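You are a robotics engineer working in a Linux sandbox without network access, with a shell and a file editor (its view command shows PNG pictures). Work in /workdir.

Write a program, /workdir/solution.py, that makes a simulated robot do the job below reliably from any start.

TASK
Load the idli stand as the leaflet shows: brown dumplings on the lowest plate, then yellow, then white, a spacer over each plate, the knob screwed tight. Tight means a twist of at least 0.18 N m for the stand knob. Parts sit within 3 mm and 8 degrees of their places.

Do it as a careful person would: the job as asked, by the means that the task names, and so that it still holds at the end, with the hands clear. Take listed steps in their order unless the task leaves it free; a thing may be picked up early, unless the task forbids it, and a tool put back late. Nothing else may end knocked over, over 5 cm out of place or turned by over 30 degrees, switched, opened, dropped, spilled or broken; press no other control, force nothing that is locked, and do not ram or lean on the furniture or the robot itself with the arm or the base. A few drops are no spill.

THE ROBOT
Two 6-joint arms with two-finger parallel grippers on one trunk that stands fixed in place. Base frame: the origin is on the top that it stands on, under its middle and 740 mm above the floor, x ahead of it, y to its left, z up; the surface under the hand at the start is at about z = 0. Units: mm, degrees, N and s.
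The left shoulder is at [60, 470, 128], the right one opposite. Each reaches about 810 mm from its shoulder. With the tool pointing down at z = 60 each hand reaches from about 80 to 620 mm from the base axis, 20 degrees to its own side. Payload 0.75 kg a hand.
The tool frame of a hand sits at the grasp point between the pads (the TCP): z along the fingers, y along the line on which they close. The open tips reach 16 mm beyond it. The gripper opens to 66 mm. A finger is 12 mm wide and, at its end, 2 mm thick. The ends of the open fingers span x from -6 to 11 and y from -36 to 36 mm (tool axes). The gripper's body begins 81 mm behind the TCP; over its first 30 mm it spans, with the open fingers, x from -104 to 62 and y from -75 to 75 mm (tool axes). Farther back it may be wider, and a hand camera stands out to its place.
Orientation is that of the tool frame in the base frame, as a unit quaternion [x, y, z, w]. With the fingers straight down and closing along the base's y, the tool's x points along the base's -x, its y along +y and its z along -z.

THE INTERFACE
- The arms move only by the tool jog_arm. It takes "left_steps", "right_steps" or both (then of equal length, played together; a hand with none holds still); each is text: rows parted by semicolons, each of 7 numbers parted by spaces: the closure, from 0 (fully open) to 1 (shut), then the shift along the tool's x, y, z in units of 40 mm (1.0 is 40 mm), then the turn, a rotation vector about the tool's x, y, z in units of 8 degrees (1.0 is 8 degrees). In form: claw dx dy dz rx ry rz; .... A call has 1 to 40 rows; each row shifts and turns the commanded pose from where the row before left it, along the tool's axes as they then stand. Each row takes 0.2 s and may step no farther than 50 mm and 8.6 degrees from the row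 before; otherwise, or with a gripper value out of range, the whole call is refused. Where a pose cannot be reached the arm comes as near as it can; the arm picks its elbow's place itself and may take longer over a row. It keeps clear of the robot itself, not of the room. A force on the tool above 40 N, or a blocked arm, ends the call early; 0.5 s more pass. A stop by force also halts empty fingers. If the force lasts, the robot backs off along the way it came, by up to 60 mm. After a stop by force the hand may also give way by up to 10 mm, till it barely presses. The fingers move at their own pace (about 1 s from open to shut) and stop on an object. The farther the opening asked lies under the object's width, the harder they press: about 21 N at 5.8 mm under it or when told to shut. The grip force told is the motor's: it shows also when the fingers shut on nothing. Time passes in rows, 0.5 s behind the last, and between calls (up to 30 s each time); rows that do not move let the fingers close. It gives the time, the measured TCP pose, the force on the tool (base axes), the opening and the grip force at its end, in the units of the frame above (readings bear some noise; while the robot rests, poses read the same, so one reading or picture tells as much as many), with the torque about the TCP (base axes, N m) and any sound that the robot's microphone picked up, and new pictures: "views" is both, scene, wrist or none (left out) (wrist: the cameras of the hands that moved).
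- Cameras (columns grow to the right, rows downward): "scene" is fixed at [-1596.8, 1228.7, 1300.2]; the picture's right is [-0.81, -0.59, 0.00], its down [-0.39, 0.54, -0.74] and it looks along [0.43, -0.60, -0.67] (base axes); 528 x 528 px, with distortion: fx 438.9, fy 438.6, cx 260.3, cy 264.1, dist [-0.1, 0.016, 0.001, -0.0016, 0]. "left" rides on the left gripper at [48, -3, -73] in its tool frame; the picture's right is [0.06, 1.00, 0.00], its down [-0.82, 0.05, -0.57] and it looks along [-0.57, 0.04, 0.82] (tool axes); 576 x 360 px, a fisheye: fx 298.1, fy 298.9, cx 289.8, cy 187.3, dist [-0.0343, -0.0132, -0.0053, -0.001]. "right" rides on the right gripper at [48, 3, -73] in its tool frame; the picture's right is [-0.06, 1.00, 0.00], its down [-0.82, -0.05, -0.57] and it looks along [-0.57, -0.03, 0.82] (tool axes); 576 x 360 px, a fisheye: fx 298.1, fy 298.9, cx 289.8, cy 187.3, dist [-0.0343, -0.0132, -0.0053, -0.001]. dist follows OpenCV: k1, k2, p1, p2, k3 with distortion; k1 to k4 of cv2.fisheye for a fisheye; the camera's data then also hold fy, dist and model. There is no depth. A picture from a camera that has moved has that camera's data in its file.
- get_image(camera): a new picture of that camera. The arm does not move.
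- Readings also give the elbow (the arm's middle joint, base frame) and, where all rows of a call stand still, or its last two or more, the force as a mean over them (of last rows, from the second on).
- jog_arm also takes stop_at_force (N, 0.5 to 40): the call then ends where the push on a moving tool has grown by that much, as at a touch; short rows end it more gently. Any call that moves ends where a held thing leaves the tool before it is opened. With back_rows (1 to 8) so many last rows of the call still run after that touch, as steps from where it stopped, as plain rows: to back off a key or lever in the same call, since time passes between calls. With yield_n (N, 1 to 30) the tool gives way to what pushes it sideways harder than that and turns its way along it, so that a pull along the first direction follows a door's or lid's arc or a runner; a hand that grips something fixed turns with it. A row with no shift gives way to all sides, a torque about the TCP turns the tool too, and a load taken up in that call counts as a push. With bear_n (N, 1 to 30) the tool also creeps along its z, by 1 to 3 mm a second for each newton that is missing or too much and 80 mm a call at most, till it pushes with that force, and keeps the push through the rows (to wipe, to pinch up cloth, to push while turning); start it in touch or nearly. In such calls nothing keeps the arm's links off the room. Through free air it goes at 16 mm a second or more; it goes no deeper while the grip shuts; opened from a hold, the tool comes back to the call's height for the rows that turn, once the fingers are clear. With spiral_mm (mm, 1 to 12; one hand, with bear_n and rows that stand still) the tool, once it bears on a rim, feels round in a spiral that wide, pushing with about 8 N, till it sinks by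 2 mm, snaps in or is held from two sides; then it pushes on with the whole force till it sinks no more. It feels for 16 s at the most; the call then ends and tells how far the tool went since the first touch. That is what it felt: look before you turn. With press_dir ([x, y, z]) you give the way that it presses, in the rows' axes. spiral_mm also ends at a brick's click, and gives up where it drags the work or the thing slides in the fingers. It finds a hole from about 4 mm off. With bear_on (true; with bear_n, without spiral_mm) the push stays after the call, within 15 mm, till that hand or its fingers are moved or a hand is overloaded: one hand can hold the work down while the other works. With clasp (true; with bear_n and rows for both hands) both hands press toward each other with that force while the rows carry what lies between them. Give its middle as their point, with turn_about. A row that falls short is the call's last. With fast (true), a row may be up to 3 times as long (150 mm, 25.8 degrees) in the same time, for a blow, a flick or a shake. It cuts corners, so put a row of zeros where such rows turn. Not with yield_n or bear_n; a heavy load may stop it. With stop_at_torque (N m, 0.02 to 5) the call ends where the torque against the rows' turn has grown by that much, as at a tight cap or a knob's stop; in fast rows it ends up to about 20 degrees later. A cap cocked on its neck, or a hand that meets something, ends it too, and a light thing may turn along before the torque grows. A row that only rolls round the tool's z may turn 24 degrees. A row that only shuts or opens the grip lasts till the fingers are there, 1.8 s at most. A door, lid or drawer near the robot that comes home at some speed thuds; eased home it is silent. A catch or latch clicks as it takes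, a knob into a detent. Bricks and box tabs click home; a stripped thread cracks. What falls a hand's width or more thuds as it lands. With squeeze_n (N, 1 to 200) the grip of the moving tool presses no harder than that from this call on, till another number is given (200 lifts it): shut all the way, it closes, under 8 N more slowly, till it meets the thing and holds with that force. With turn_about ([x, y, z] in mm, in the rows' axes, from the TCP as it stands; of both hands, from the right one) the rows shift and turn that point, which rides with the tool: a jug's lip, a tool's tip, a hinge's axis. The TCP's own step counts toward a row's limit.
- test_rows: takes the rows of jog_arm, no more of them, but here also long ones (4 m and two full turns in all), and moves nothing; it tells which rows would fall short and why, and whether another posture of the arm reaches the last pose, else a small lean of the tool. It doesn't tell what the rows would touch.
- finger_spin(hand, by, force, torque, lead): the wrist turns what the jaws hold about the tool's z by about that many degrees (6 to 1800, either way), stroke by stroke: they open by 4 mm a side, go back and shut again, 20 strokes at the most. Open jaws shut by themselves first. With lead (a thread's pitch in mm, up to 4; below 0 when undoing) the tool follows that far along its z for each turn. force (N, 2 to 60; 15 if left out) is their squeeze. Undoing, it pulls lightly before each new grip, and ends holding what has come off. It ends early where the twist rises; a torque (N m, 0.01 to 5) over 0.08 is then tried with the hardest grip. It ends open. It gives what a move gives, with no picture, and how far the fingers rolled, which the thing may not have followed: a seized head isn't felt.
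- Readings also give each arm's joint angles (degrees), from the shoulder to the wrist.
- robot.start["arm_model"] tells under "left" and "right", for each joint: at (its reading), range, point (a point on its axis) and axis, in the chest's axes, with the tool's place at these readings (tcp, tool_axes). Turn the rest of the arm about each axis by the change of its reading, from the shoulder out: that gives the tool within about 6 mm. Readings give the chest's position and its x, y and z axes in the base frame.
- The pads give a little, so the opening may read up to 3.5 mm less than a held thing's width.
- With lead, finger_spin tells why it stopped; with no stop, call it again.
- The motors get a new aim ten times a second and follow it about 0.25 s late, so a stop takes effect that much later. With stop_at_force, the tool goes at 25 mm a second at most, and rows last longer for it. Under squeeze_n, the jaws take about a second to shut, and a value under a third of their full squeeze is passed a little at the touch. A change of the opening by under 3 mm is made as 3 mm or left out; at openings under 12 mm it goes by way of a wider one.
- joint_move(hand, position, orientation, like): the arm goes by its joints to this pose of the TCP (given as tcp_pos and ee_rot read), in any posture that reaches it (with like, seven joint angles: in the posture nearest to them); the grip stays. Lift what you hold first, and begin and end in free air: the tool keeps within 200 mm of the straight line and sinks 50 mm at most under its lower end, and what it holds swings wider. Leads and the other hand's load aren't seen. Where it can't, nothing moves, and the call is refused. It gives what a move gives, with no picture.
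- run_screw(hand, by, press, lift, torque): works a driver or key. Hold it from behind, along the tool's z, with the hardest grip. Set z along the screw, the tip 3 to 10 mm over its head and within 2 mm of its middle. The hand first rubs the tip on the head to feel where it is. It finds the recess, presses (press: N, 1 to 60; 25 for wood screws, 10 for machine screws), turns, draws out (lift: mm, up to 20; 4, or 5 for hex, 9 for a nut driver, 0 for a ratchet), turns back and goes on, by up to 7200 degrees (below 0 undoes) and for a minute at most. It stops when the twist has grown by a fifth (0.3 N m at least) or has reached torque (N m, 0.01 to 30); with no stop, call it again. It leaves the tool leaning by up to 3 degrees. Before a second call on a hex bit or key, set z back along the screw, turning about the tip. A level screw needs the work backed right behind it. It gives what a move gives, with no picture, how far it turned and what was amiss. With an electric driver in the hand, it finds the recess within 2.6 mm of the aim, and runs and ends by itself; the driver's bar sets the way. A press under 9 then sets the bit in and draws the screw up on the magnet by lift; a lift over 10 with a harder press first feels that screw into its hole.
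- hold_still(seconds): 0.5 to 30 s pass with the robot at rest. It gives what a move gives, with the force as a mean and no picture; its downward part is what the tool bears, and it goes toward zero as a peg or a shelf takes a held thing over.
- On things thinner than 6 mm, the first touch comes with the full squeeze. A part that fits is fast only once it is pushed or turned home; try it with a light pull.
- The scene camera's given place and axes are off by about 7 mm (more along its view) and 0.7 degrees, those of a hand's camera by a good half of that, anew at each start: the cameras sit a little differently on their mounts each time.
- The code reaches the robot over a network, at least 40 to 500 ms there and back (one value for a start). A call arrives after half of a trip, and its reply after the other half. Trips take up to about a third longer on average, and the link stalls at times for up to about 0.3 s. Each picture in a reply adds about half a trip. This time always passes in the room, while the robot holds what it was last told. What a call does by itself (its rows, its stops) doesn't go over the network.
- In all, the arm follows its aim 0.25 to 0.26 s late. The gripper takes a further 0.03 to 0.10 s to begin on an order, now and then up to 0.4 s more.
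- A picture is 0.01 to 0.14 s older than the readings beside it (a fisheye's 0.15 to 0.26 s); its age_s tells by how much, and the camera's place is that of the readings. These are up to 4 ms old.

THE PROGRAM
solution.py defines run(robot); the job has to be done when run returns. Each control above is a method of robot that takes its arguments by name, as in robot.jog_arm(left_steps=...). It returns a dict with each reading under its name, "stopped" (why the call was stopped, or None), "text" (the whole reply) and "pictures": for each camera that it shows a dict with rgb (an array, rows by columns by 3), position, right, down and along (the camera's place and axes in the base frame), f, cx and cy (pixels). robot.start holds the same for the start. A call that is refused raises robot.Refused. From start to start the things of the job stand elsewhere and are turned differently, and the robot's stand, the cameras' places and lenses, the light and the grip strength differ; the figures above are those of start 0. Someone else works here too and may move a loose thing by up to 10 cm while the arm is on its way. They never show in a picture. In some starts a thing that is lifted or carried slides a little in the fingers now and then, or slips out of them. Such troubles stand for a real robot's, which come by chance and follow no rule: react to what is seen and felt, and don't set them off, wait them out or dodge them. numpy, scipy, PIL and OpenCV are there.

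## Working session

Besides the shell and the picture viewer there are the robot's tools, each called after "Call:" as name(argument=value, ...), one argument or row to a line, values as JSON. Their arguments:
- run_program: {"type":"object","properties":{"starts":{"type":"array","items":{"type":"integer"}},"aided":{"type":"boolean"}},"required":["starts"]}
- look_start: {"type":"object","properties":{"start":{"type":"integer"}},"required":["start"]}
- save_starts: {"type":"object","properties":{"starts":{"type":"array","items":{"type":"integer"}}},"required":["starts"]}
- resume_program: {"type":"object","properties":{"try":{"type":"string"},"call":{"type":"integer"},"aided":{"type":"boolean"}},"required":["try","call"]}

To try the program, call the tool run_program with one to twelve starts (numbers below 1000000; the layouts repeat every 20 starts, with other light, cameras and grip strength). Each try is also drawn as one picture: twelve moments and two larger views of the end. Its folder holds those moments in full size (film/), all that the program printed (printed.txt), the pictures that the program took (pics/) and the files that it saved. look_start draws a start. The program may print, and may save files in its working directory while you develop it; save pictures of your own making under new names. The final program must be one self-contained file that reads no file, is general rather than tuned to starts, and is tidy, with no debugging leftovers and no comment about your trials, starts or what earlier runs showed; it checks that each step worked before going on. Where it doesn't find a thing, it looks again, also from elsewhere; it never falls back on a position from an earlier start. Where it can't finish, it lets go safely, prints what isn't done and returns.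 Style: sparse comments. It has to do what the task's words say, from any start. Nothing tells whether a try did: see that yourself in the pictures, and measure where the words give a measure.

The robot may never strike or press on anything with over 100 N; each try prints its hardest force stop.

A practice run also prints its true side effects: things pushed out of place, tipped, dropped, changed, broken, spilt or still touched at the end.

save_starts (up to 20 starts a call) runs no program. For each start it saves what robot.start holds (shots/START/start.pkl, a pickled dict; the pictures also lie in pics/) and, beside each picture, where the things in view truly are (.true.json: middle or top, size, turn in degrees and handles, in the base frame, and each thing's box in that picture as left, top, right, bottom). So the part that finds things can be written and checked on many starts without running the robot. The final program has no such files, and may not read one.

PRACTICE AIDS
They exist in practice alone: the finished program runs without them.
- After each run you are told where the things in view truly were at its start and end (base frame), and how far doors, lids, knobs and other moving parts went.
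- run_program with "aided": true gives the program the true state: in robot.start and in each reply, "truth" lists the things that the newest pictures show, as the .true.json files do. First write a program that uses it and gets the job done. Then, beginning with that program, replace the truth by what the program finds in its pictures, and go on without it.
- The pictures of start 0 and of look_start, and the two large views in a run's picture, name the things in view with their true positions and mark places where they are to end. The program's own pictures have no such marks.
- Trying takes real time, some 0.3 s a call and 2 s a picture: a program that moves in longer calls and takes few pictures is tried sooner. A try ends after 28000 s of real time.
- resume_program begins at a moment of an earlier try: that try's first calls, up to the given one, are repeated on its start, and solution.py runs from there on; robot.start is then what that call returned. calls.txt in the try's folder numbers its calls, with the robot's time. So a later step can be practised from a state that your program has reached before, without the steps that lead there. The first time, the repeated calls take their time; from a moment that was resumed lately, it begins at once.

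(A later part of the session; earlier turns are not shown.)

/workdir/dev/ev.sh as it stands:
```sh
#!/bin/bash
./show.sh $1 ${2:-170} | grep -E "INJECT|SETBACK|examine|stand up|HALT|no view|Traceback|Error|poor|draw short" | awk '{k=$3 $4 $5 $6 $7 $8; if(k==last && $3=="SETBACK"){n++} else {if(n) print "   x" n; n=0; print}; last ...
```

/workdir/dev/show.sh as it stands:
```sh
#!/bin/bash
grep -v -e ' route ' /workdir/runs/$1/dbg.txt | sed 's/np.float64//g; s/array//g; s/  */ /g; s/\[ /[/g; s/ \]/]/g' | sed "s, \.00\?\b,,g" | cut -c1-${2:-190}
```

Call:
run_program(
  starts=[313,314,315,316],
  aided=true,
)

```text
start 313: the program ran to its end; ended at 1603 s after 1159 calls; force stops 0; side effects: none; picture: runs/050_start313/film.png
truly, at the start (base frame, mm): idli stand middle [313.0, 34.0, 92.0], turned -114.0 degrees; idli plate middle [251.0, 229.0, 18.0], turned -89.0 degrees; brass spacer middle [420.0, -121.0, 15.0], turned -91.0 degrees; brown dumpling middle [213.0, -134.0, 23.0], turned -91.0 degrees; brown dumpling middle [280.0, -210.0, 23.0], turned -91.0 degrees; brown dumpling middle [348.0, -286.0, 23.0], turned -91.0 degrees; idli plate middle [248.0, 393.0, 18.0], turned -89.0 degrees; brass spacer middle [419.0, -176.0, 15.0], turned -91.0 degrees; yellow dumpling middle [282.0, -135.0, 23.0], turned -91.0 degrees; yellow dumpling middle [349.0, -211.0, 23.0], turned -91.0 degrees; yellow dumpling middle [210.0, -283.0, 23.0], turned -91.0 degrees; idli plate middle [392.0, 314.0, 18.0], turned -89.0 degrees; brass spacer middle [418.0, -231.0, 15.0], turned -91.0 degrees; white dumpling middle [351.0, -136.0, 23.0], turned -91.0 degrees; white dumpling middle [211.0, -208.0, 23.0], turned -91.0 degrees; white dumpling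 middle [279.0, -285.0, 23.0], turned -91.0 degrees
truly, at the end (base frame, mm): idli stand middle [259.0, -23.0, 92.0], turned -114.0 degrees; idli plate middle [259.0, -24.0, 34.0], turned -79.0 degrees; brown dumpling middle [269.0, -134.0, 18.0], turned 157.0 degrees; brown dumpling middle [293.0, -153.0, 18.0], turned 32.0 degrees; brown dumpling middle [237.0, -185.0, 26.0], turned 23.0 degrees; idli plate middle [254.0, 231.0, 18.0], turned -100.0 degrees; brass spacer middle [258.0, -23.0, 109.0], turned -130.0 degrees; yellow dumpling middle [299.0, -24.0, 91.0], turned -60.0 degrees; yellow dumpling middle [276.0, -207.0, 18.0], turned -76.0 degrees; yellow dumpling middle [256.0, -240.0, 24.0], turned -107.0 degrees; idli plate middle [258.0, -23.0, 84.0], turned -152.0 degrees; brass spacer middle [418.0, -231.0, 15.0], turned -91.0 degrees; white dumpling middle [350.0, -138.0, 23.0], turned -91.0 degrees; white dumpling middle [210.0, -211.0, 23.0], turned -95.0 degrees; white dumpling middle [279.0, -285.0, 23.0], turned -91.0 degrees; stand knob middle [416.0, -296.0, 16.0], turned -91.0 degrees
Not done: plate, white, white, white, spacer, knob, tightening the knob, the last check.

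start 314: the program ran to its end; ended at 1157 s after 752 calls; force stops 1, the hardest at 42 N; side effects: none; picture: runs/050_start314/film.png
truly, at the start (base frame, mm): idli stand middle [385.0, -23.0, 92.0], turned -107.0 degrees; idli plate middle [299.0, 163.0, 18.0], turned -90.0 degrees; brass spacer middle [475.0, -183.0, 15.0], turned -90.0 degrees; brown dumpling middle [268.0, -200.0, 23.0], turned -90.0 degrees; brown dumpling middle [337.0, -275.0, 23.0], turned -90.0 degrees; brown dumpling middle [406.0, -350.0, 23.0], turned -90.0 degrees; idli plate middle [299.0, 327.0, 18.0], turned -90.0 degrees; brass spacer middle [475.0, -238.0, 15.0], turned -90.0 degrees; yellow dumpling middle [337.0, -200.0, 23.0], turned -90.0 degrees; yellow dumpling middle [406.0, -275.0, 23.0], turned -90.0 degrees; yellow dumpling middle [268.0, -350.0, 23.0], turned -90.0 degrees; idli plate middle [441.0, 245.0, 18.0], turned -90.0 degrees; brass spacer middle [475.0, -293.0, 15.0], turned -90.0 degrees; white dumpling middle [406.0, -200.0, 23.0], turned -90.0 degrees; white dumpling middle [268.0, -275.0, 23.0], turned -90.0 degrees; white dumpling middle [337.0, -350.0, 23.0], turned -90.0 degrees
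truly, at the end (base frame, mm): idli stand middle [226.0, -200.0, 92.0], turned -77.0 degrees; idli plate middle [226.0, -200.0, 34.0], turned 24.0 degrees; brass spacer middle [226.0, -200.0, 60.0], turned -10.0 degrees; brown dumpling middle [276.0, -332.0, 23.0], turned -70.0 degrees; brown dumpling middle [187.0, -194.0, 43.0], turned 27.0 degrees; brown dumpling middle [246.0, -238.0, 43.0], turned -132.0 degrees; idli plate middle [299.0, 327.0, 18.0], turned -90.0 degrees; brass spacer middle [493.0, -275.0, 15.0], turned -73.0 degrees; yellow dumpling middle [350.0, -278.0, 23.0], turned -74.0 degrees; yellow dumpling middle [438.0, -330.0, 23.0], turned -74.0 degrees; yellow dumpling middle [326.0, -441.0, 23.0], turned -74.0 degrees; idli plate middle [273.0, -89.0, 28.0], turned -19.0 degrees; brass spacer middle [509.0, -328.0, 15.0], turned -74.0 degrees; white dumpling middle [416.0, -258.0, 23.0], turned -73.0 degrees; white dumpling middle [366.0, -386.0, 23.0], turned -53.0 degrees; white dumpling middle [393.0, -422.0, 23.0], turned -74.0 degrees
Not done: brown, plate, yellow, yellow, yellow, spacer, plate, white, white, white, spacer, knob, tightening the knob, the last check.

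start 315: the program ran to its end; ended at 1544 s after 1038 calls; force stops 0; side effects: none; picture: runs/050_start315/film.png
truly, at the start (base frame, mm): idli stand middle [380.0, -63.0, 92.0], turned -90.0 degrees; idli plate middle [299.0, 113.0, 18.0], turned -90.0 degrees; brass spacer middle [475.0, -233.0, 15.0], turned -90.0 degrees; brown dumpling middle [268.0, -250.0, 23.0], turned -90.0 degrees; brown dumpling middle [337.0, -325.0, 23.0], turned -90.0 degrees; brown dumpling middle [406.0, -400.0, 23.0], turned -90.0 degrees; idli plate middle [299.0, 277.0, 18.0], turned -90.0 degrees; brass spacer middle [475.0, -288.0, 15.0], turned -90.0 degrees; yellow dumpling middle [337.0, -250.0, 23.0], turned -90.0 degrees; yellow dumpling middle [406.0, -325.0, 23.0], turned -90.0 degrees; yellow dumpling middle [268.0, -400.0, 23.0], turned -90.0 degrees; idli plate middle [441.0, 195.0, 18.0], turned -90.0 degrees; brass spacer middle [475.0, -343.0, 15.0], turned -90.0 degrees; white dumpling middle [406.0, -250.0, 23.0], turned -90.0 degrees; white dumpling middle [268.0, -325.0, 23.0], turned -90.0 degrees; white dumpling middle [337.0, -400.0, 23.0], turned -90.0 degrees
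truly, at the end (base frame, mm): idli stand middle [347.0, -96.0, 92.0], turned -90.0 degrees; idli plate middle [347.0, -96.0, 34.0], turned -2.0 degrees; brass spacer middle [447.0, -285.0, 13.0], turned -5.0 degrees; brown dumpling middle [314.0, -74.0, 42.0], turned -25.0 degrees; brown dumpling middle [347.0, -125.0, 43.0], turned -176.0 degrees; idli plate middle [299.0, 277.0, 18.0], turned -90.0 degrees; brass spacer middle [475.0, -288.0, 15.0], turned -90.0 degrees; yellow dumpling middle [310.0, -113.0, 92.0], turned -19.0 degrees; yellow dumpling middle [350.0, -56.0, 92.0], turned 170.0 degrees; yellow dumpling middle [380.0, -119.0, 92.0], turned 26.0 degrees; idli plate middle [347.0, -96.0, 84.0], turned 176.0 degrees; white dumpling middle [406.0, -250.0, 23.0], turned -90.0 degrees; white dumpling middle [268.0, -325.0, 23.0], turned -90.0 degrees; white dumpling middle [337.0, -400.0, 23.0], turned -90.0 degrees; stand knob middle [475.0, -408.0, 16.0], turned -90.0 degrees; blue tray middle [370.0, -325.0, 7.0], turned -90.0 degrees
Not done: spacer, plate, white, white, white, spacer, knob, tightening the knob, the last check.

start 316: the program ran to its end; ended at 2173 s after 1624 calls; force stops 0; side effects: none; picture: runs/050_start316/film.png
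truly, at the start (base frame, mm): idli stand middle [308.0, -41.0, 92.0], turned -91.0 degrees; idli plate middle [249.0, 170.0, 18.0], turned -89.0 degrees; brass spacer middle [425.0, -183.0, 15.0], turned -90.0 degrees; brown dumpling middle [218.0, -200.0, 23.0], turned -90.0 degrees; brown dumpling middle [287.0, -275.0, 23.0], turned -90.0 degrees; brown dumpling middle [356.0, -350.0, 23.0], turned -90.0 degrees; idli plate middle [246.0, 334.0, 18.0], turned -89.0 degrees; brass spacer middle [425.0, -238.0, 15.0], turned -90.0 degrees; yellow dumpling middle [287.0, -200.0, 23.0], turned -90.0 degrees; yellow dumpling middle [356.0, -275.0, 23.0], turned -90.0 degrees; yellow dumpling middle [218.0, -350.0, 23.0], turned -90.0 degrees; idli plate middle [390.0, 254.0, 18.0], turned -89.0 degrees; brass spacer middle [425.0, -293.0, 15.0], turned -90.0 degrees; white dumpling middle [356.0, -200.0, 23.0], turned -90.0 degrees; white dumpling middle [218.0, -275.0, 23.0], turned -90.0 degrees; white dumpling middle [287.0, -350.0, 23.0], turned -90.0 degrees
truly, at the end (base frame, mm): idli stand middle [294.0, -63.0, 92.0], turned -104.0 degrees; idli plate middle [294.0, -64.0, 34.0], turned -14.0 degrees; brown dumpling middle [264.0, -36.0, 41.0], turned -41.0 degrees; idli plate middle [293.0, -63.0, 134.0], turned -15.0 degrees; brass spacer middle [293.0, -63.0, 159.0], turned -53.0 degrees; yellow dumpling middle [304.0, -23.0, 91.0], turned -161.0 degrees; idli plate middle [294.0, -63.0, 84.0], turned -74.0 degrees; white dumpling middle [333.0, -52.0, 141.0], turned -106.0 degrees; white dumpling middle [265.0, -34.0, 141.0], turned -23.0 degrees; white dumpling middle [283.0, -103.0, 141.0], turned -56.0 degrees; stand knob middle [294.0, -63.0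, 181.0], turned -42.0 degrees; blue tray middle [320.0, -275.0, 7.0], turned -90.0 degrees; green tray middle [319.0, 253.0, 7.0], turned -89.0 degrees
The stand is loaded, and its knob is tightened with 0.36 N m.
```

```bash
cd /workdir/dev; for s in 313 314 315; do echo == $s; ./ev.sh 050_start$s 150 | head -24; done
```

```text
== 313
198 258.1 SETBACK the dumpling is not where it was 
213 279.4 examine dumpling [280.17 -210.43 4.] 3
225 297.6 examine dumpling [288.32 -181.75 7.8] 3 [289.55 -181.5 4.49] 4.49 0.00 -22.50 1.02 [4.66 0.22 -0.14] T(0.5 0.1 -0.2 t0)
468 613.4 INJECT dumpling [263.86 -125.31 123.03]
468 613.4 SETBACK injected drop 
486 637.0 examine dumpling [292.18 -154.35 7.8] 3 [293.46 -155.09 4.89] 4.89 0.00 -2.32 1.04 [4.91 0.18 -0.77] T(0.6 0.7 -0.6 t0)
629 812.1 INJECT spacer [337.77 -96.98 175.98]
629 812.1 SETBACK injected drop 
647 836.5 examine spacer [368.42 -102.59 4.5] 3 [365.12 -102.19 3.51] 3.51 0.00 24.90 0.96 [3.94 0.12 -0.76] T(0.1 -0.2 0.5 t0)
656 846.8 SETBACK the knob beside it is new there 
673 874.9 examine knob [327.7 -74.16 3.5] 3
744 960.7 INJECT plate [260.76 74.07 192.34]
744 960.7 SETBACK injected drop 
762 984.9 examine plate [251.51 123.46 4.] 3 [253.44 123.09 15.27] 15.27 8.95 -258.47 12 [0. 0. 0.] T(-0.9 -1.0 -0.1 y-1 t9)
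878 1128.2 SETBACK the stand has been moved 
905 1168.0 examine plate [255.01 231.34 6.05] 3 [254.54 230.97 4.07] 4.07 0.03 -152.06 12 [0. 0. 0.] T(-0.1 0.1 -0.1 y-1 t0)
920 1189.5 poor [1.41 0.62 0.] 0.28 T?
935 1217.7 SETBACK the dumpling is not in its well 
954 1253.1 examine dumpling [299.57 -21.61 72.93] 3
975 1297.6 examine dumpling [262.93 -133.63 7.8] 5 [254.32 -135.47 29.43] 3.80 128.00 4.17 0.74 [4.61 0.22 -0.13] T(0.1 0.1 0.1 t128)
995 1337.0 examine dumpling [294.65 -157.04 7.8] 5 [294.06 -167.98 29.39] 3.75 128.00 -267.56 0.88 [4.59 0.22 -0.14] T(-0.3 -0.1 0.1 t128)
1015 1374.9 examine dumpling [263.07 -134.91 7.8] 5 [254.22 -135.33 29.65] 4.01 128.00 3.10 0.83 [4.57 0.22 -0.13] T(0.2 0.2 -0.1 t128)
1033 1407.4 examine dumpling [235.28 -186.89 7.8] 5 [244.73 -190.29 29.57] 3.93 128.00 -197.27 0.76 [4.61 0.22 -0.13] T(6.4 0.6 7.9 t28)
1051 1441.3 examine dumpling [255.8 -238.49 7.8] 5 [252.22 -246.11 30.35] 4.71 128.00 70.10 0.72 [4.91 0.18 -0.75] T(-1.3 -8.2 5.2 t53)
== 314
144 216.4 SETBACK the knob beside it is new there 
159 238.6 examine knob [232.47 -164.49 3.5] 3
222 329.3 INJECT dumpling [290.42 -233.11 59.02]
222 329.3 SETBACK injected drop 
240 357.2 examine dumpling [311.37 -305.53 7.8] 3 [313.35 -307. 5.23] 5.23 0.00 -2.77 1.08 [5.26 0.04 -0.14] T(0.4 0.3 -0.9 t0)
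252 376.9 examine dumpling [297.18 -240.3 7.8] 3 [298.23 -240.8 4.37] 4.37 0.00 -22.50 1.14 [4.53 0.26 -0.24] T(0.1 0.0 -0.1 t0)
443 642.4 INJECT plate [362.35 -3.81 198.85]
443 642.4 SETBACK injected drop 
473 689.9 examine plate [375.44 -19.99 4.] 3 [376.28 -17.47 -0.57] -0.57 7.18 25.77 7 [0. 0. 0.] T(3.1 5.7 19.7 y-2 t22)
490 715.5 SETBACK the dumpling is not in its well 
491 717.6 draw short 12 [31.09 39.45 39.96 39.96 39.96 40. 40. 40. 40. 40. 40. 36.72 4.09 -41.37 -125.]
508 747.9 examine dumpling [338.38 -54.96 22.33] 3
536 806.4 examine dumpling [323.87 -92.41 28.8] 5 [328.16 -82.86 57.11] 31.47 128.00 -108.65 0.76 [4.64 0.26 -0.24] T(0.0 0.3 -0.6 t127)
536 806.4 stand up dumpling 128.00 -108.65 25.39 -110.00 -20 [259.63 -273.88 4.] 115.00 -20
584 896.3 examine dumpling [264.29 -283.35 30.99] 5 [264.62 -283.02 29.49] 3.85 128.00 -241.59 0.94 [4.56 0.25 -0.24] T(0.9 -0.0 0.0 t128)
584 896.3 stand up dumpling 128.00 -241.59 42.10 120.00 0 [259.63 -273.88 4.] 115.00 0
631 969.3 examine dumpling [264.12 -284.43 31.93] 5 [265.79 -283.16 29.42] 3.78 128.00 -243.96 0.93 [4.61 0.26 -0.24] T(0.2 -0.1 0.1 t128)
631 969.3 stand up dumpling 128.00 -243.96 -6.51 115.00 -46 [259.63 -273.88 4.] -70.00 52
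674 1046.5 examine dumpling [257.26 -266.04 10.74] 3 [257.62 -264.18 4.43] 4.43 0.00 -1.03 1.13 [4.6 0.26 -0.24] T(-0.2 0.1 -0.1 t0)
700 1080.8 SETBACK the stand has been moved 
706 1091.4 SETBACK something is in the way of the right hand 
713 1100.2 HALT stopped in row 3 (right hand): the force on the tool passed its limit at 42 N (the readings are from after the stop); the commanded po
714 1101.4 SETBACK the right hand was stopped: stopped in row 3 (right hand): the force on the tool passed its limit at 42 N (the readings are from af
720 1109.6 SETBACK something is in the way of the right hand 
== 315
170 258.1 INJECT dumpling [270.18 -247.83 51.49]
170 258.1 SETBACK injected drop 
188 287.3 examine dumpling [266.96 -248.17 7.8] 3 [267.53 -248.89 5.09] 5.09 0.00 -22.50 1.15 [4.46 0.27 -0.24] T(0.1 0.2 -0.8 t0)
392 583.4 INJECT spacer [443.22 -201.44 92.23]
392 583.4 SETBACK injected drop 
410 611.0 examine spacer [449.07 -224.65 4.5] 3 [451.77 -214.31 13.9] 4.40 90.00 -95.68 0.90 [4.44 0.23 -0.83] T(-0.3 0.3 -0.9 t90)
420 627.0 SETBACK the spacer beside it is new there 
435 652.9 examine spacer [444.67 -285.5 4.5] 3 [445.22 -295.76 13.35] 3.85 90.00 84.84 0.85 [4.38 0.23 -0.86] T(0.1 -0.1 -0.3 t90)
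440 659.5 SETBACK the right hand has no good grip on the spacer 
518 767.1 INJECT plate [346.45 2.12 195.84]
518 767.1 SETBACK injected drop 
536 793.4 examine plate [359.46 29.74 4.] 3 [358.66 30.9 12.56] 12.56 8.97 2.22 12 [0. 0. 0.] T(0.3 0.7 0.6 y0 t9)
560 822.0 SETBACK there is no free way for the left hand 
585 864.7 examine plate [441.32 195.62 5.75] 3 [440.41 195.81 3.91] 3.91 0.09 -95.95 12 [0. 0. 0.] T(-0.3 -0.4 0.1 y0 t0)
665 983.3 INJECT dumpling [345.59 -81.16 222.33]
665 983.3 SETBACK injected drop 
689 1027.4 examine dumpling [313.06 -120.9 78.8] 5 [311.65 -132.55 96.83] 71.20 128.00 87.78 0.84 [4.81 0.21 -0.82] T(0.6 -0.1 -0.3 t127)
689 1027.4 stand up dumpling 128.00 87.78 32.60 -90.00 -20 [336.44 -250.05 4.] -10.00 -20
735 1102.6 examine dumpling [347.64 -252.71 32.41] 5 [346.22 -252.08 29.89] 4.25 128.00 -192.06 0.83 [4.68 0.21 -0.85] T(-0.2 0.2 -0.4 t128)
827 1244.2 stand up dumpling 128.00 -192.06 -13.59 170.00 -46 [336.57 -324.74 4.] 165.00 52
866 1309.7 examine dumpling [343.21 -326.63 11.64] 3 [344.59 -328.19 5.33] 5.33 0.00 -3.04 1.16 [4.78 0.22 -0.85] T(-0.2 0.5 -1.0 t0)
919 1380.3 stand up spacer 90.00 84.84 -inf -220.00 -46 [474.38 -232.92 4.] -220.00 -46
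919 1380.3 SETBACK the fallen spacer can't be taken 
930 1396.7 SETBACK the right hand has no good grip on the spacer 
```

```bash
cd /workdir; ls; wc -l src/*.py; cat dev/ev.sh; cat dev/mk.sh; cat dev/show.sh
```

```text
__pycache__
dev
pics
runs
shots
solution.py
src
src_ctx4
start0
tmp
   105 src/a_head.py
   151 src/b_arm.py
   133 src/c_view.py
   353 src/d_find.py
   100 src/e_cal.py
   107 src/f_plan.py
   102 src/g_hold.py
   372 src/h_scene.py
   220 src/i_hand.py
   443 src/j_job.py
  2086 total
#!/bin/bash
./show.sh $1 ${2:-170} | grep -E "INJECT|SETBACK|examine|stand up|HALT|no view|Traceback|Error|poor|draw short" | awk '{k=$3 $4 $5 $6 $7 $8; if(k==last && $3=="SETBACK"){n++} else {if(n) print "   x" n; n=0; print}; last=k} END{if(n) print "   x" n}'
#!/bin/bash
cd /workdir; cat src/*.py dev/rec.py dev/$1.py > solution.py; python3 -m py_compile solution.py && echo built $1
#!/bin/bash
grep -v -e ' route ' /workdir/runs/$1/dbg.txt | sed 's/np.float64//g; s/array//g; s/  */ /g; s/\[ /[/g; s/ \]/]/g' | sed "s, \.00\?\b,,g" | cut -c1-${2:-190}
```

```bash
cd /workdir; cat src/j_job.py
```

```text
# ---------------------------------------------------------------- the job

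ORDER = [name for colour in ("brown", "yellow", "white") for name in ("plate", colour, colour, colour, "spacer")] + ["knob"]
FIRST_SEAT, STOREY, KNOB_SEAT = 20.0, 50.0, 170.0
NEAR_ENOUGH = 485.0
KNOB_GRIP = 189.0
# Twists on the knob (N m): the free stand turns along, the knob is tight with a margin, and the most that is applied.
SNUG, TIGHT, AMPLE = 0.13, 0.31, 0.35
# The bearing from the rod at which the left hand can press on the top plate.
LAND = 80.0
PROBES = [(0, 0), (0, 0)] + [p[:2] for p in circle(2.2, 0, 4)] + [p[:2] for p in circle(3.5, 0, 6, 30)]
PATIENCE = 18


class Job(Hands):
    def __init__(self, robot):
        super().__init__(robot)
        self.drag, self.tightness, self.done = 0.0, 0.0, False

    def remaining(self):
        """The parts that have yet to go on, in their order."""
        names = [self.name(thing) for thing in self.stack]
        return [name for k, name in enumerate(ORDER) if ORDER[:k].count(name) >= names.count(name)]

    def seat(self, kind):
        """The height at which the next part of this kind comes to rest on the rod."""
        plates = sum(thing.kind == "plate" for thing in self.stack)
        return {"plate": FIRST_SEAT + STOREY * plates, "spacer": self.top.p[2] + HUB_TOP, "knob": KNOB_SEAT + 7}[kind]

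    def bring_stand(self):
        """Set the stand nearer to the right arm if that can't reach all over it."""
        arm, stand = self.right, self.stack[0]
        self.locate(arm)
        if norm((stand.p - SHOULDER["right"])[:2]) < NEAR_ENOUGH and stand.p[0] > 275:
            return
        grid = np.stack(np.meshgrid(np.arange(100, 500, 4.0), np.arange(-260, 200, 4.0), [0.0]), -1)[:, :, 0]
        free = 4 * ndimage.distance_transform_edt(self.bare(grid))
        far = norm((grid - SHOULDER["right"])[..., :2], axis=-1)
        x = grid[..., 0]
        excess = np.maximum([far - NEAR_ENOUGH + 15, far - NEAR_ENOUGH - 12, 290 - x, 255 - x, 80 - free, 68 - free], 0)
        cost = np.where(free < 61, np.inf, norm(grid - stand.p, axis=-1) + np.tensordot([8, 20, 4, 20, 1, 14], excess, 1))
        place = grid[best(-cost)]
        dbg('place', stand.p, place, far[best(-cost)], free[best(-cost)])
        if np.isfinite(cost.min()) and norm(place - stand.p) > 10:
            self.set_stand(place, self.fetch(arm, stand, Thing("stand", place), 20, lift=28))
            self.locate(arm)

    def best_yaw(self):
        """The first plate's yaw at which the right hand gets best into the wells of the two low plates."""
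        angles = np.arange(0, 360, 15)
        wells = [self.axis(FIRST_SEAT + STOREY * k + 2) + 41 * level(angle + 60 * (1 - k)) for k in (0, 1) for angle in angles]
        worst = np.reshape([self.merits(self.right, Thing("dumpling", well), [], 35).max() for well in wells], (6, -1)).min(0)
        dbg('yaws', worst)
        return angles[(worst - np.abs(wrap(angles[:8], 120)) / 100).argmax()]

    # The rod

    def probe(self, arm, tip):
        """Lower the held part gently from over the rod's tip; tells whether the rod went in."""
        arm.go(tip, 50)
        arm.settle(0.7, 1.5)
        tip = arm.stance()
        for depth in (14, 19, 24):
            arm.go(tip - depth * RAISE, 30, free=False)
            dbg('probe', depth, arm.miss(), arm.hold.thing().p[2], tr(arm.hold.thing()), tr(self.stack[0]))
            if arm.hold.thing().p[2] < ROD_TOP - 5:
                return True
            if arm.miss()[2] > 10:
                break
        arm.go(tip + 10 * RAISE, 50)
        return False

    def find_rod(self, arm, over):
        """Bring the held part on to the rod's tip. over(z) is the stance that holds it on the axis at that height."""
        self.travel(arm, over(ROD_TOP + 16))
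        for offset in PROBES:
            arm.hold.measure()
            if self.watch(self.other(arm), 25) > 10 or abs(over(0)[3] - arm.stance()[3]) > 4:
                self.travel(arm, over(ROD_TOP + 16))
            if self.probe(arm, over(ROD_TOP + 5) + [*offset, 0, 0, 0]):
                self.watch(self.other(arm), 12)
                return
        raise Trouble("the %s doesn't go on the rod" % arm.hold.kind)

    def thread(self, arm, thing, seat):
        """Take a plate or a spacer and slide it down the rod."""
        heading = self.fetch(arm, thing, Thing(thing.kind, self.axis(seat), turn(2, np.radians(self.yaw))), ROD_TOP + 16 - seat)
        hold = arm.hold

        def over(z):
            twist = wrap(self.yaw - hold.thing().yaw + arm.stance()[3] - heading, 120) if thing.kind == "plate" else 0
            return hold.stance(self.axis(z), heading + twist)

        if not self.threaded(hold):
            self.find_rod(arm, over)
        for z in (max(ROD_TOP - 45, seat), seat):
            arm.go(over(z), 80, free=False)
            dbg('down', arm.miss())
            if arm.miss()[2] > 16:
                raise Trouble("the %s sticks on the rod" % thing.kind)
            if thing.kind == "plate":
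                hold.measure()
        for _ in range(2):
            gap, twist = hold.thing().p[2] - seat, over(0)[3] - arm.stance()[3]
            if gap > 2 or abs(twist) > 2:
                arm.go(over(seat - min(arm.miss()[2], 10)), 40, free=False)
        self.leave(arm, self.stack, self.axis(seat))

    def on_rod(self, views, thing):
        """A plate, spacer or knob as these views show it near its supposed place on the rod, or None."""
        if thing.kind == "plate":
            fits = (fit_holes(view, thing) for view in views)
            return next((fit for fit in fits if fit and fit.score > 6 and abs(fit.p[2] - thing.p[2]) < 8), None)
        starts = [Thing(thing.kind, thing.p, turn(2, np.radians(yaw))) for yaw in (0, 15, 30)]
        found = max((fit_outline(views, start, [0.8, 0.8, 1.5, 0, 0, 6]) for start in starts), key=lambda fit: fit.score)
        # Glare may brighten it, so only its hue counts.
        shade = np.mean([tint(view, patch(view, found.middle, 7)) for view in views], 0) * [0, 1, 1]
        dbg('on rod', thing.kind, found.p - thing.p, found.score, found.seen, found.yaw, shade, tr(found))
        return found if found.score > 0.5 and coloured_like(thing.kind, shade) else None

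    def retrieve(self, name):
        """Find a missing thing; one that was lost over the rod may have slid down it."""
        kind = "dumpling" if name in SHADES else name
        if kind != "dumpling" and self.remaining()[:1] == [kind] and kind in self.hints and self.off_axis(self.hints[kind]) < 30:
            thing = Thing(kind, self.axis(self.seat(kind) - 3 * (kind == "knob")))
            views = self.look_round(thing)
            found = views and self.on_rod(views, thing)
            if found:
                self.stack.append(Thing(kind, thing.p, found.R))
                return
        self.search(kind)

    # Plates, dumplings and spacers

    def add_plate(self, plate):
        if len(self.stack) == 1:
            self.bring_stand()
            self.stand_by(self.left)
            self.yaw = self.best_yaw()
        self.inspect(self.left)
        if len(self.stack) > 1:
            self.yaw = self.top.yaw + 60
        self.thread(self.left, plate, self.seat("plate"))

    def turn_plate(self, angle):
        """Turn the top plate by its hub, with the fingers on either side of a well."""
        arm, grip, hub = self.right, GRIP["hub"], Thing("hub", self.top.p)
        aside = np.abs(wrap(HEADINGS - self.top.yaw, 120))
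        merits = np.where(aside < 28, self.merits(arm, hub, self.stack, 0) - aside / 10, -np.inf)
        if not np.isfinite(merits.max()):
            raise Trouble("the right hand has no good grip on the hub")
        k, j = best(merits)
        dbg('turn plate', angle, merits.max(), HEADINGS[j], grip.pitches[k])
        self.travel(arm, ahead(grasp_at(hub, HEADINGS[j], grip.pitches[k]), -65), grip.loose)
        self.note_top(arm.look())
        if norm(self.top.p - hub.p) > 7:
            raise Trouble("the stand has been moved")
        start, end = grasp_at(Thing("hub", self.top.p), HEADINGS[j] + np.array([0, angle]), grip.pitches[k])
        arm.creep(start)
        arm.settle(1.0)
        arm.grip(0)
        dbg('hub', arm.width, arm.miss())
        arm.go(end, 25, free=False)
        arm.grip(grip.loose)
        self.draw(arm, ahead(end, -grip.approach))

    def stagger(self):
        """Bring the top plate's wells midway between those below, if they aren't; tells whether it was turned."""
        plate, turned = self.top, False
        while plate.p[2] > STOREY and plate.turns < 7 and abs(wrap(self.yaw - plate.yaw, 120)) > 3.5 + 0.5 * plate.turns:
            plate.turns, turned = plate.turns + 1, True
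            self.turn_plate(np.clip(wrap(self.yaw - plate.yaw, 120), -20, 20))
            self.locate(self.right)
        return turned

    def check_plate(self):
        holes = fit_holes(self.prepare(self.right), self.top)
        if holes and holes.score > 8 and holes.p[2] > self.top.p[2] + 6:
            raise Trouble("the plate is not down on its seat")
        self.stagger()

    def lay(self, dumpling, heading):
        arm, place = self.right, self.top.at(WELLS[dumpling.well])
        arm.creep(arm.hold.stance(place + 1.2 * UP, heading))
        arm.settle(0.7, 2.0)
        self.leave(arm, self.stack, place)

    def centre(self, dumpling, tolerance):
        """Look at a dumpling from just over its well, and set it anew till it sits in the middle."""
        arm = self.right
        for attempt in range(6):
            view = arm.look()
            self.note_top(view)
            found = self.refind(view, dumpling)
            if not found:
                self.doubt(dumpling, "is not in its well")
            dbg('RESULT', self.name(dumpling), found.p - dumpling.p, seated(found, self.top))
            if norm(found.p - dumpling.p) < (1.2 + 0.24 * attempt if attempt else tolerance):
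                return
            if attempt < 5:
                heading, pitch = arm.stance()[3:]
                dumpling.p, dumpling.score = found.p, found.score
                self.grasp(arm, dumpling, grasp_at(dumpling, heading, pitch))
                arm.go(arm.stance() + 14 * RAISE, 45)
                self.lay(dumpling, heading)
        self.doubt(dumpling, "doesn't sit in the middle of its well")

    def inspect(self, arm, closely=False):
        """Locate the stand for a hand, and see to each dumpling on the top plate that seems to have shifted."""
        view, unsure = self.prepare(arm), []
        for dumpling in self.filling:
            found = fit_outline(view.hide(self.screens(dumpling)), dumpling, [2, 2, 0, 0, 0, 0])
            dbg('inspect', found.p - dumpling.p, found.score, found.seen, seated(found, self.top))
            if dumpling.troubles < 6 and (closely or found.seen > 0.7 and (found.score < 0.45 or norm(found.p - dumpling.p) > 2.2)):
                unsure.append(dumpling)
        if unsure and arm is self.left:
            self.prepare(self.right)
        for dumpling in unsure:
            dumpling.troubles += 1
            _, heading, pitch = self.choose(self.right, dumpling, dumpling, 35)
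            self.travel(self.right, ahead(grasp_at(dumpling, heading, pitch), -65), GRIP["dumpling"].loose)
            self.centre(dumpling, 2.3 if closely else 2.0)
        if unsure:
            self.prepare(arm)

    def add_dumpling(self, dumpling):
        arm, plate = self.right, self.top
        if not self.filling:
            self.check_plate()
        empty = set(range(3)) - {thing.well for thing in self.filling}
        dumpling.well = max(empty, key=lambda k: norm(plate.at(WELLS[k]) - SHOULDER["right"]))
        well = WELLS[dumpling.well]
        heading = self.fetch(arm, dumpling, Thing("dumpling", plate.at(well)), 35)
        self.travel(arm, arm.hold.stance(plate.at(well) + 32 * UP, heading))
        before = plate.at(well)
        if not self.note_top(arm.hold.measure()):
            self.watch(self.left, 12)
        if norm(plate.at(well) - before) > 12:
            raise Trouble("the stand has been moved")
        self.lay(dumpling, heading)
        self.centre(dumpling, 1.25)

    def add_spacer(self, spacer):
        self.inspect(self.right)
        while self.stagger():
            self.inspect(self.right)
        self.thread(self.right, spacer, self.seat("spacer"))
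        if not self.on_rod([self.right.look()], spacer):
            self.forget(spacer)
            raise Trouble("the spacer is not on its seat")

    # The knob

    def add_knob(self, knob):
        arm = self.right
        self.inspect(arm)
        heading = self.fetch(arm, knob, Thing("knob", self.axis(KNOB_SEAT)), 30)
        self.find_rod(arm, lambda z: arm.hold.stance(self.axis(z), heading))
        arm.roll(135 - np.degrees(arm.goal[5]))
        self.leave(arm, self.stack, self.axis(self.seat("knob")))

    @property
    def knob(self):
        return next(thing for thing in self.stack if thing.kind == "knob")

    def shut_on_knob(self):
        """Grip the knob and bear down on it a little."""
        arm = self.right
        arm.go(np.r_[self.axis(KNOB_GRIP), arm.stance()[3], 0], 70, free=False)
        arm.settle(0.8, 1.5)
        arm.grip(0)
        dbg('knob grip', arm.width, arm.miss(), arm.pose()[0])
        if arm.width < 12:
            self.forget(self.knob)
        if not GRIP["knob"].least < arm.width < GRIP["knob"].most:
            raise Trouble("the fingers missed the knob")
        arm.go(arm.stance() - 3 * RAISE, 30, free=False)

    def reach_knob(self, roll):
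        """Grip the knob on the rod by two flats, with the wrist rolled about this far."""
        arm = self.right
        heading = bearing(self.axis(0) - SHOULDER["right"]) - roll
        self.travel(arm, np.r_[self.axis(KNOB_GRIP + 50), heading, 0], GRIP["knob"].loose)
        found = self.on_rod([arm.look()], self.knob)
        if not found:
            self.forget(self.knob)
            raise Trouble("the knob is not on the rod")
        heading += wrap(found.yaw + 22.5 - heading, 45)
        arm.go(np.r_[self.axis(KNOB_GRIP + 50), heading, 0], 150)
        self.drag = np.mean([arm.roll(angle) * np.sign(angle) for angle in (8, 8, -8, -8)])
        dbg('friction', self.drag)
        self.shut_on_knob()

    def let_knob_go(self):
        self.right.grip(GRIP["knob"].loose)
        self.right.go(self.right.stance() + 50 * RAISE, 70)

    def run_down(self):
        """Turn the knob, stroke by stroke, till it bears on the spacer."""
        arm = self.right
        self.locate(arm)
        self.reach_knob(-130)
        for _ in range(13):
            for _ in range(3):
                twist = arm.roll(90) - self.drag
                dbg('stroke', twist, arm.miss())
                if twist > SNUG:
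                    self.let_knob_go()
                    self.knob.p[2] = KNOB_SEAT
                    return
            arm.grip(GRIP["knob"].loose)
            arm.roll(-270)
            self.shut_on_knob()
        raise Trouble("the knob doesn't screw down")

    def wrench(self, angle):
        """Turn the gripped knob by small steps, till it is tight or starts to slip; gives the greatest twist."""
        arm, most = self.right, 0.0
        start, width = arm.pose()[0], arm.width
        for _ in range(int(angle / 8)):
            twist = arm.roll(8) - self.drag
            dbg('wrench', twist, arm.width, np.degrees(arm.q[5]), arm.pose()[0] - start)
            if norm(arm.pose()[0] - start) > 3.5 or abs(arm.width - width) > 1.5:
                break
            most = max(most, twist)
            if most > AMPLE:
                break
        return most

    def steady_stand(self):
        """Press the left fingertips on the top plate, between two dumplings."""
        arm, land = self.left, LAND + wrap(self.top.yaw - LAND, 120)
        stance = np.r_[self.top.at(SHEET * UP) + 48 * level(land) - facing(land - 180, 68) @ [8, 0, 16], land - 180, 68]
        self.travel(arm, ahead(stance, -90) + 25 * RAISE, 0)
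        arm.go(stance + 12 * RAISE, 60)
        arm.settle(1.5, 3.0)
        arm.go(stance - 30 * RAISE, 25, free=False)
        dbg('press', arm.miss(), arm.reply['left_ft_force'])
        if arm.miss()[2] < 18:
            raise Trouble("the left hand doesn't bear on the plate")

    def tighten(self):
        """Run the knob down, turn the stand by it till the left hand can steady the top plate, and twist the knob tight."""
        arm, twists = self.right, []
        self.travel(self.left, PARK["left"])
        self.run_down()
        for _ in range(7):
            self.locate(arm)
            spin = (self.top.yaw - LAND + 15) % 120 - 15
            if spin > 15:
                self.reach_knob(-spin / 2)
                self.wrench(spin + 8)
            else:
                self.reach_knob(55)
                self.steady_stand()
                twists.append(self.wrench(166 - np.degrees(arm.goal[5])))
                arm.grip(GRIP["knob"].loose)
                self.left.go(self.left.stance() + 45 * RAISE, 40)
                self.left.go(ahead(self.left.stance(), -90), 90)
            self.let_knob_go()
            if twists and max(twists) > TIGHT - 0.015 * (len(twists) - 1):
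                self.tightness = max(twists)
                return
        raise Trouble("the knob is not tight")

    def check_all(self):
        self.inspect(self.right, closely=True)
        view = self.look_at(self.right, self.axis(150), 0, 25, 220)
        found = view and self.note_top(view) and self.on_rod([view], self.knob)
        if found and found.p[2] > KNOB_SEAT + 5:
            self.tightness = 0.0
            raise Trouble("the knob is not down on its seat")
        self.done = True

    # The whole

    def add(self, name):
        """Put the next part on: of several, one that lies on something first, a fallen or troublesome one last."""
        thing = min((thing for thing in self.loose if self.name(thing) == name),
                    key=lambda t: (t.floor < TRAY_FLOOR + 8, t.troubles // 2, t.lying, abs(t.p[1])))
        try:
            if self.stranded(thing) and thing.kind in SMALL and (thing.kind != "dumpling" or thing.troubles > 3):
                self.take_off(thing)
            elif thing.lying and thing.kind in SMALL:
                self.stand_up(thing)
            else:
                getattr(self, "add_" + thing.kind)(thing)
        except Trouble:
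            thing.troubles += 1
            raise

    def step(self):
        doubtful = [thing for thing in self.loose if thing.doubtful]
        missing = [name for name in NEEDED if self.surplus(name) < 0]
        if not self.places:
            self.survey()
            gauge(self)
        elif doubtful:
            self.examine(doubtful[0])
        elif missing:
            self.retrieve(missing[0])
        elif self.remaining():
            self.add(self.remaining()[0])
        elif not self.tightness:
            self.tighten()
        else:
            self.check_all()

    def work(self):
        """Go on, step by step, till the job is done or many steps in a row have brought nothing."""
        most, idle, upset = 0, 0, False
        while not self.done and idle < PATIENCE:
            try:
                if upset:
                    self.recover()
                if upset and self.stack:
                    with suppress(Trouble):
                        self.glance(self.left)
                upset = False
                snap(self)
                self.step()
            except Exception as trouble:
                print("Setback: %s" % trouble)
                dbg('SETBACK', trouble, '' if isinstance(trouble, Trouble) else _tb.format_exc())
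                upset = True
            most, idle = max(most, len(self.stack)), 0 if len(self.stack) > most else idle + 1
        if upset:
            with suppress(Exception):
                self.recover()


def run(robot):
    job = Job(robot)
    try:
        job.work()
    finally:
        job.retire()
    if job.done:
        print("The stand is loaded, and its knob is tightened with %.2f N m." % job.tightness)
    else:
        print("Not done: %s." % ", ".join(job.remaining() + ["tightening the knob"] * (not job.tightness) + ["the last check"]))
```

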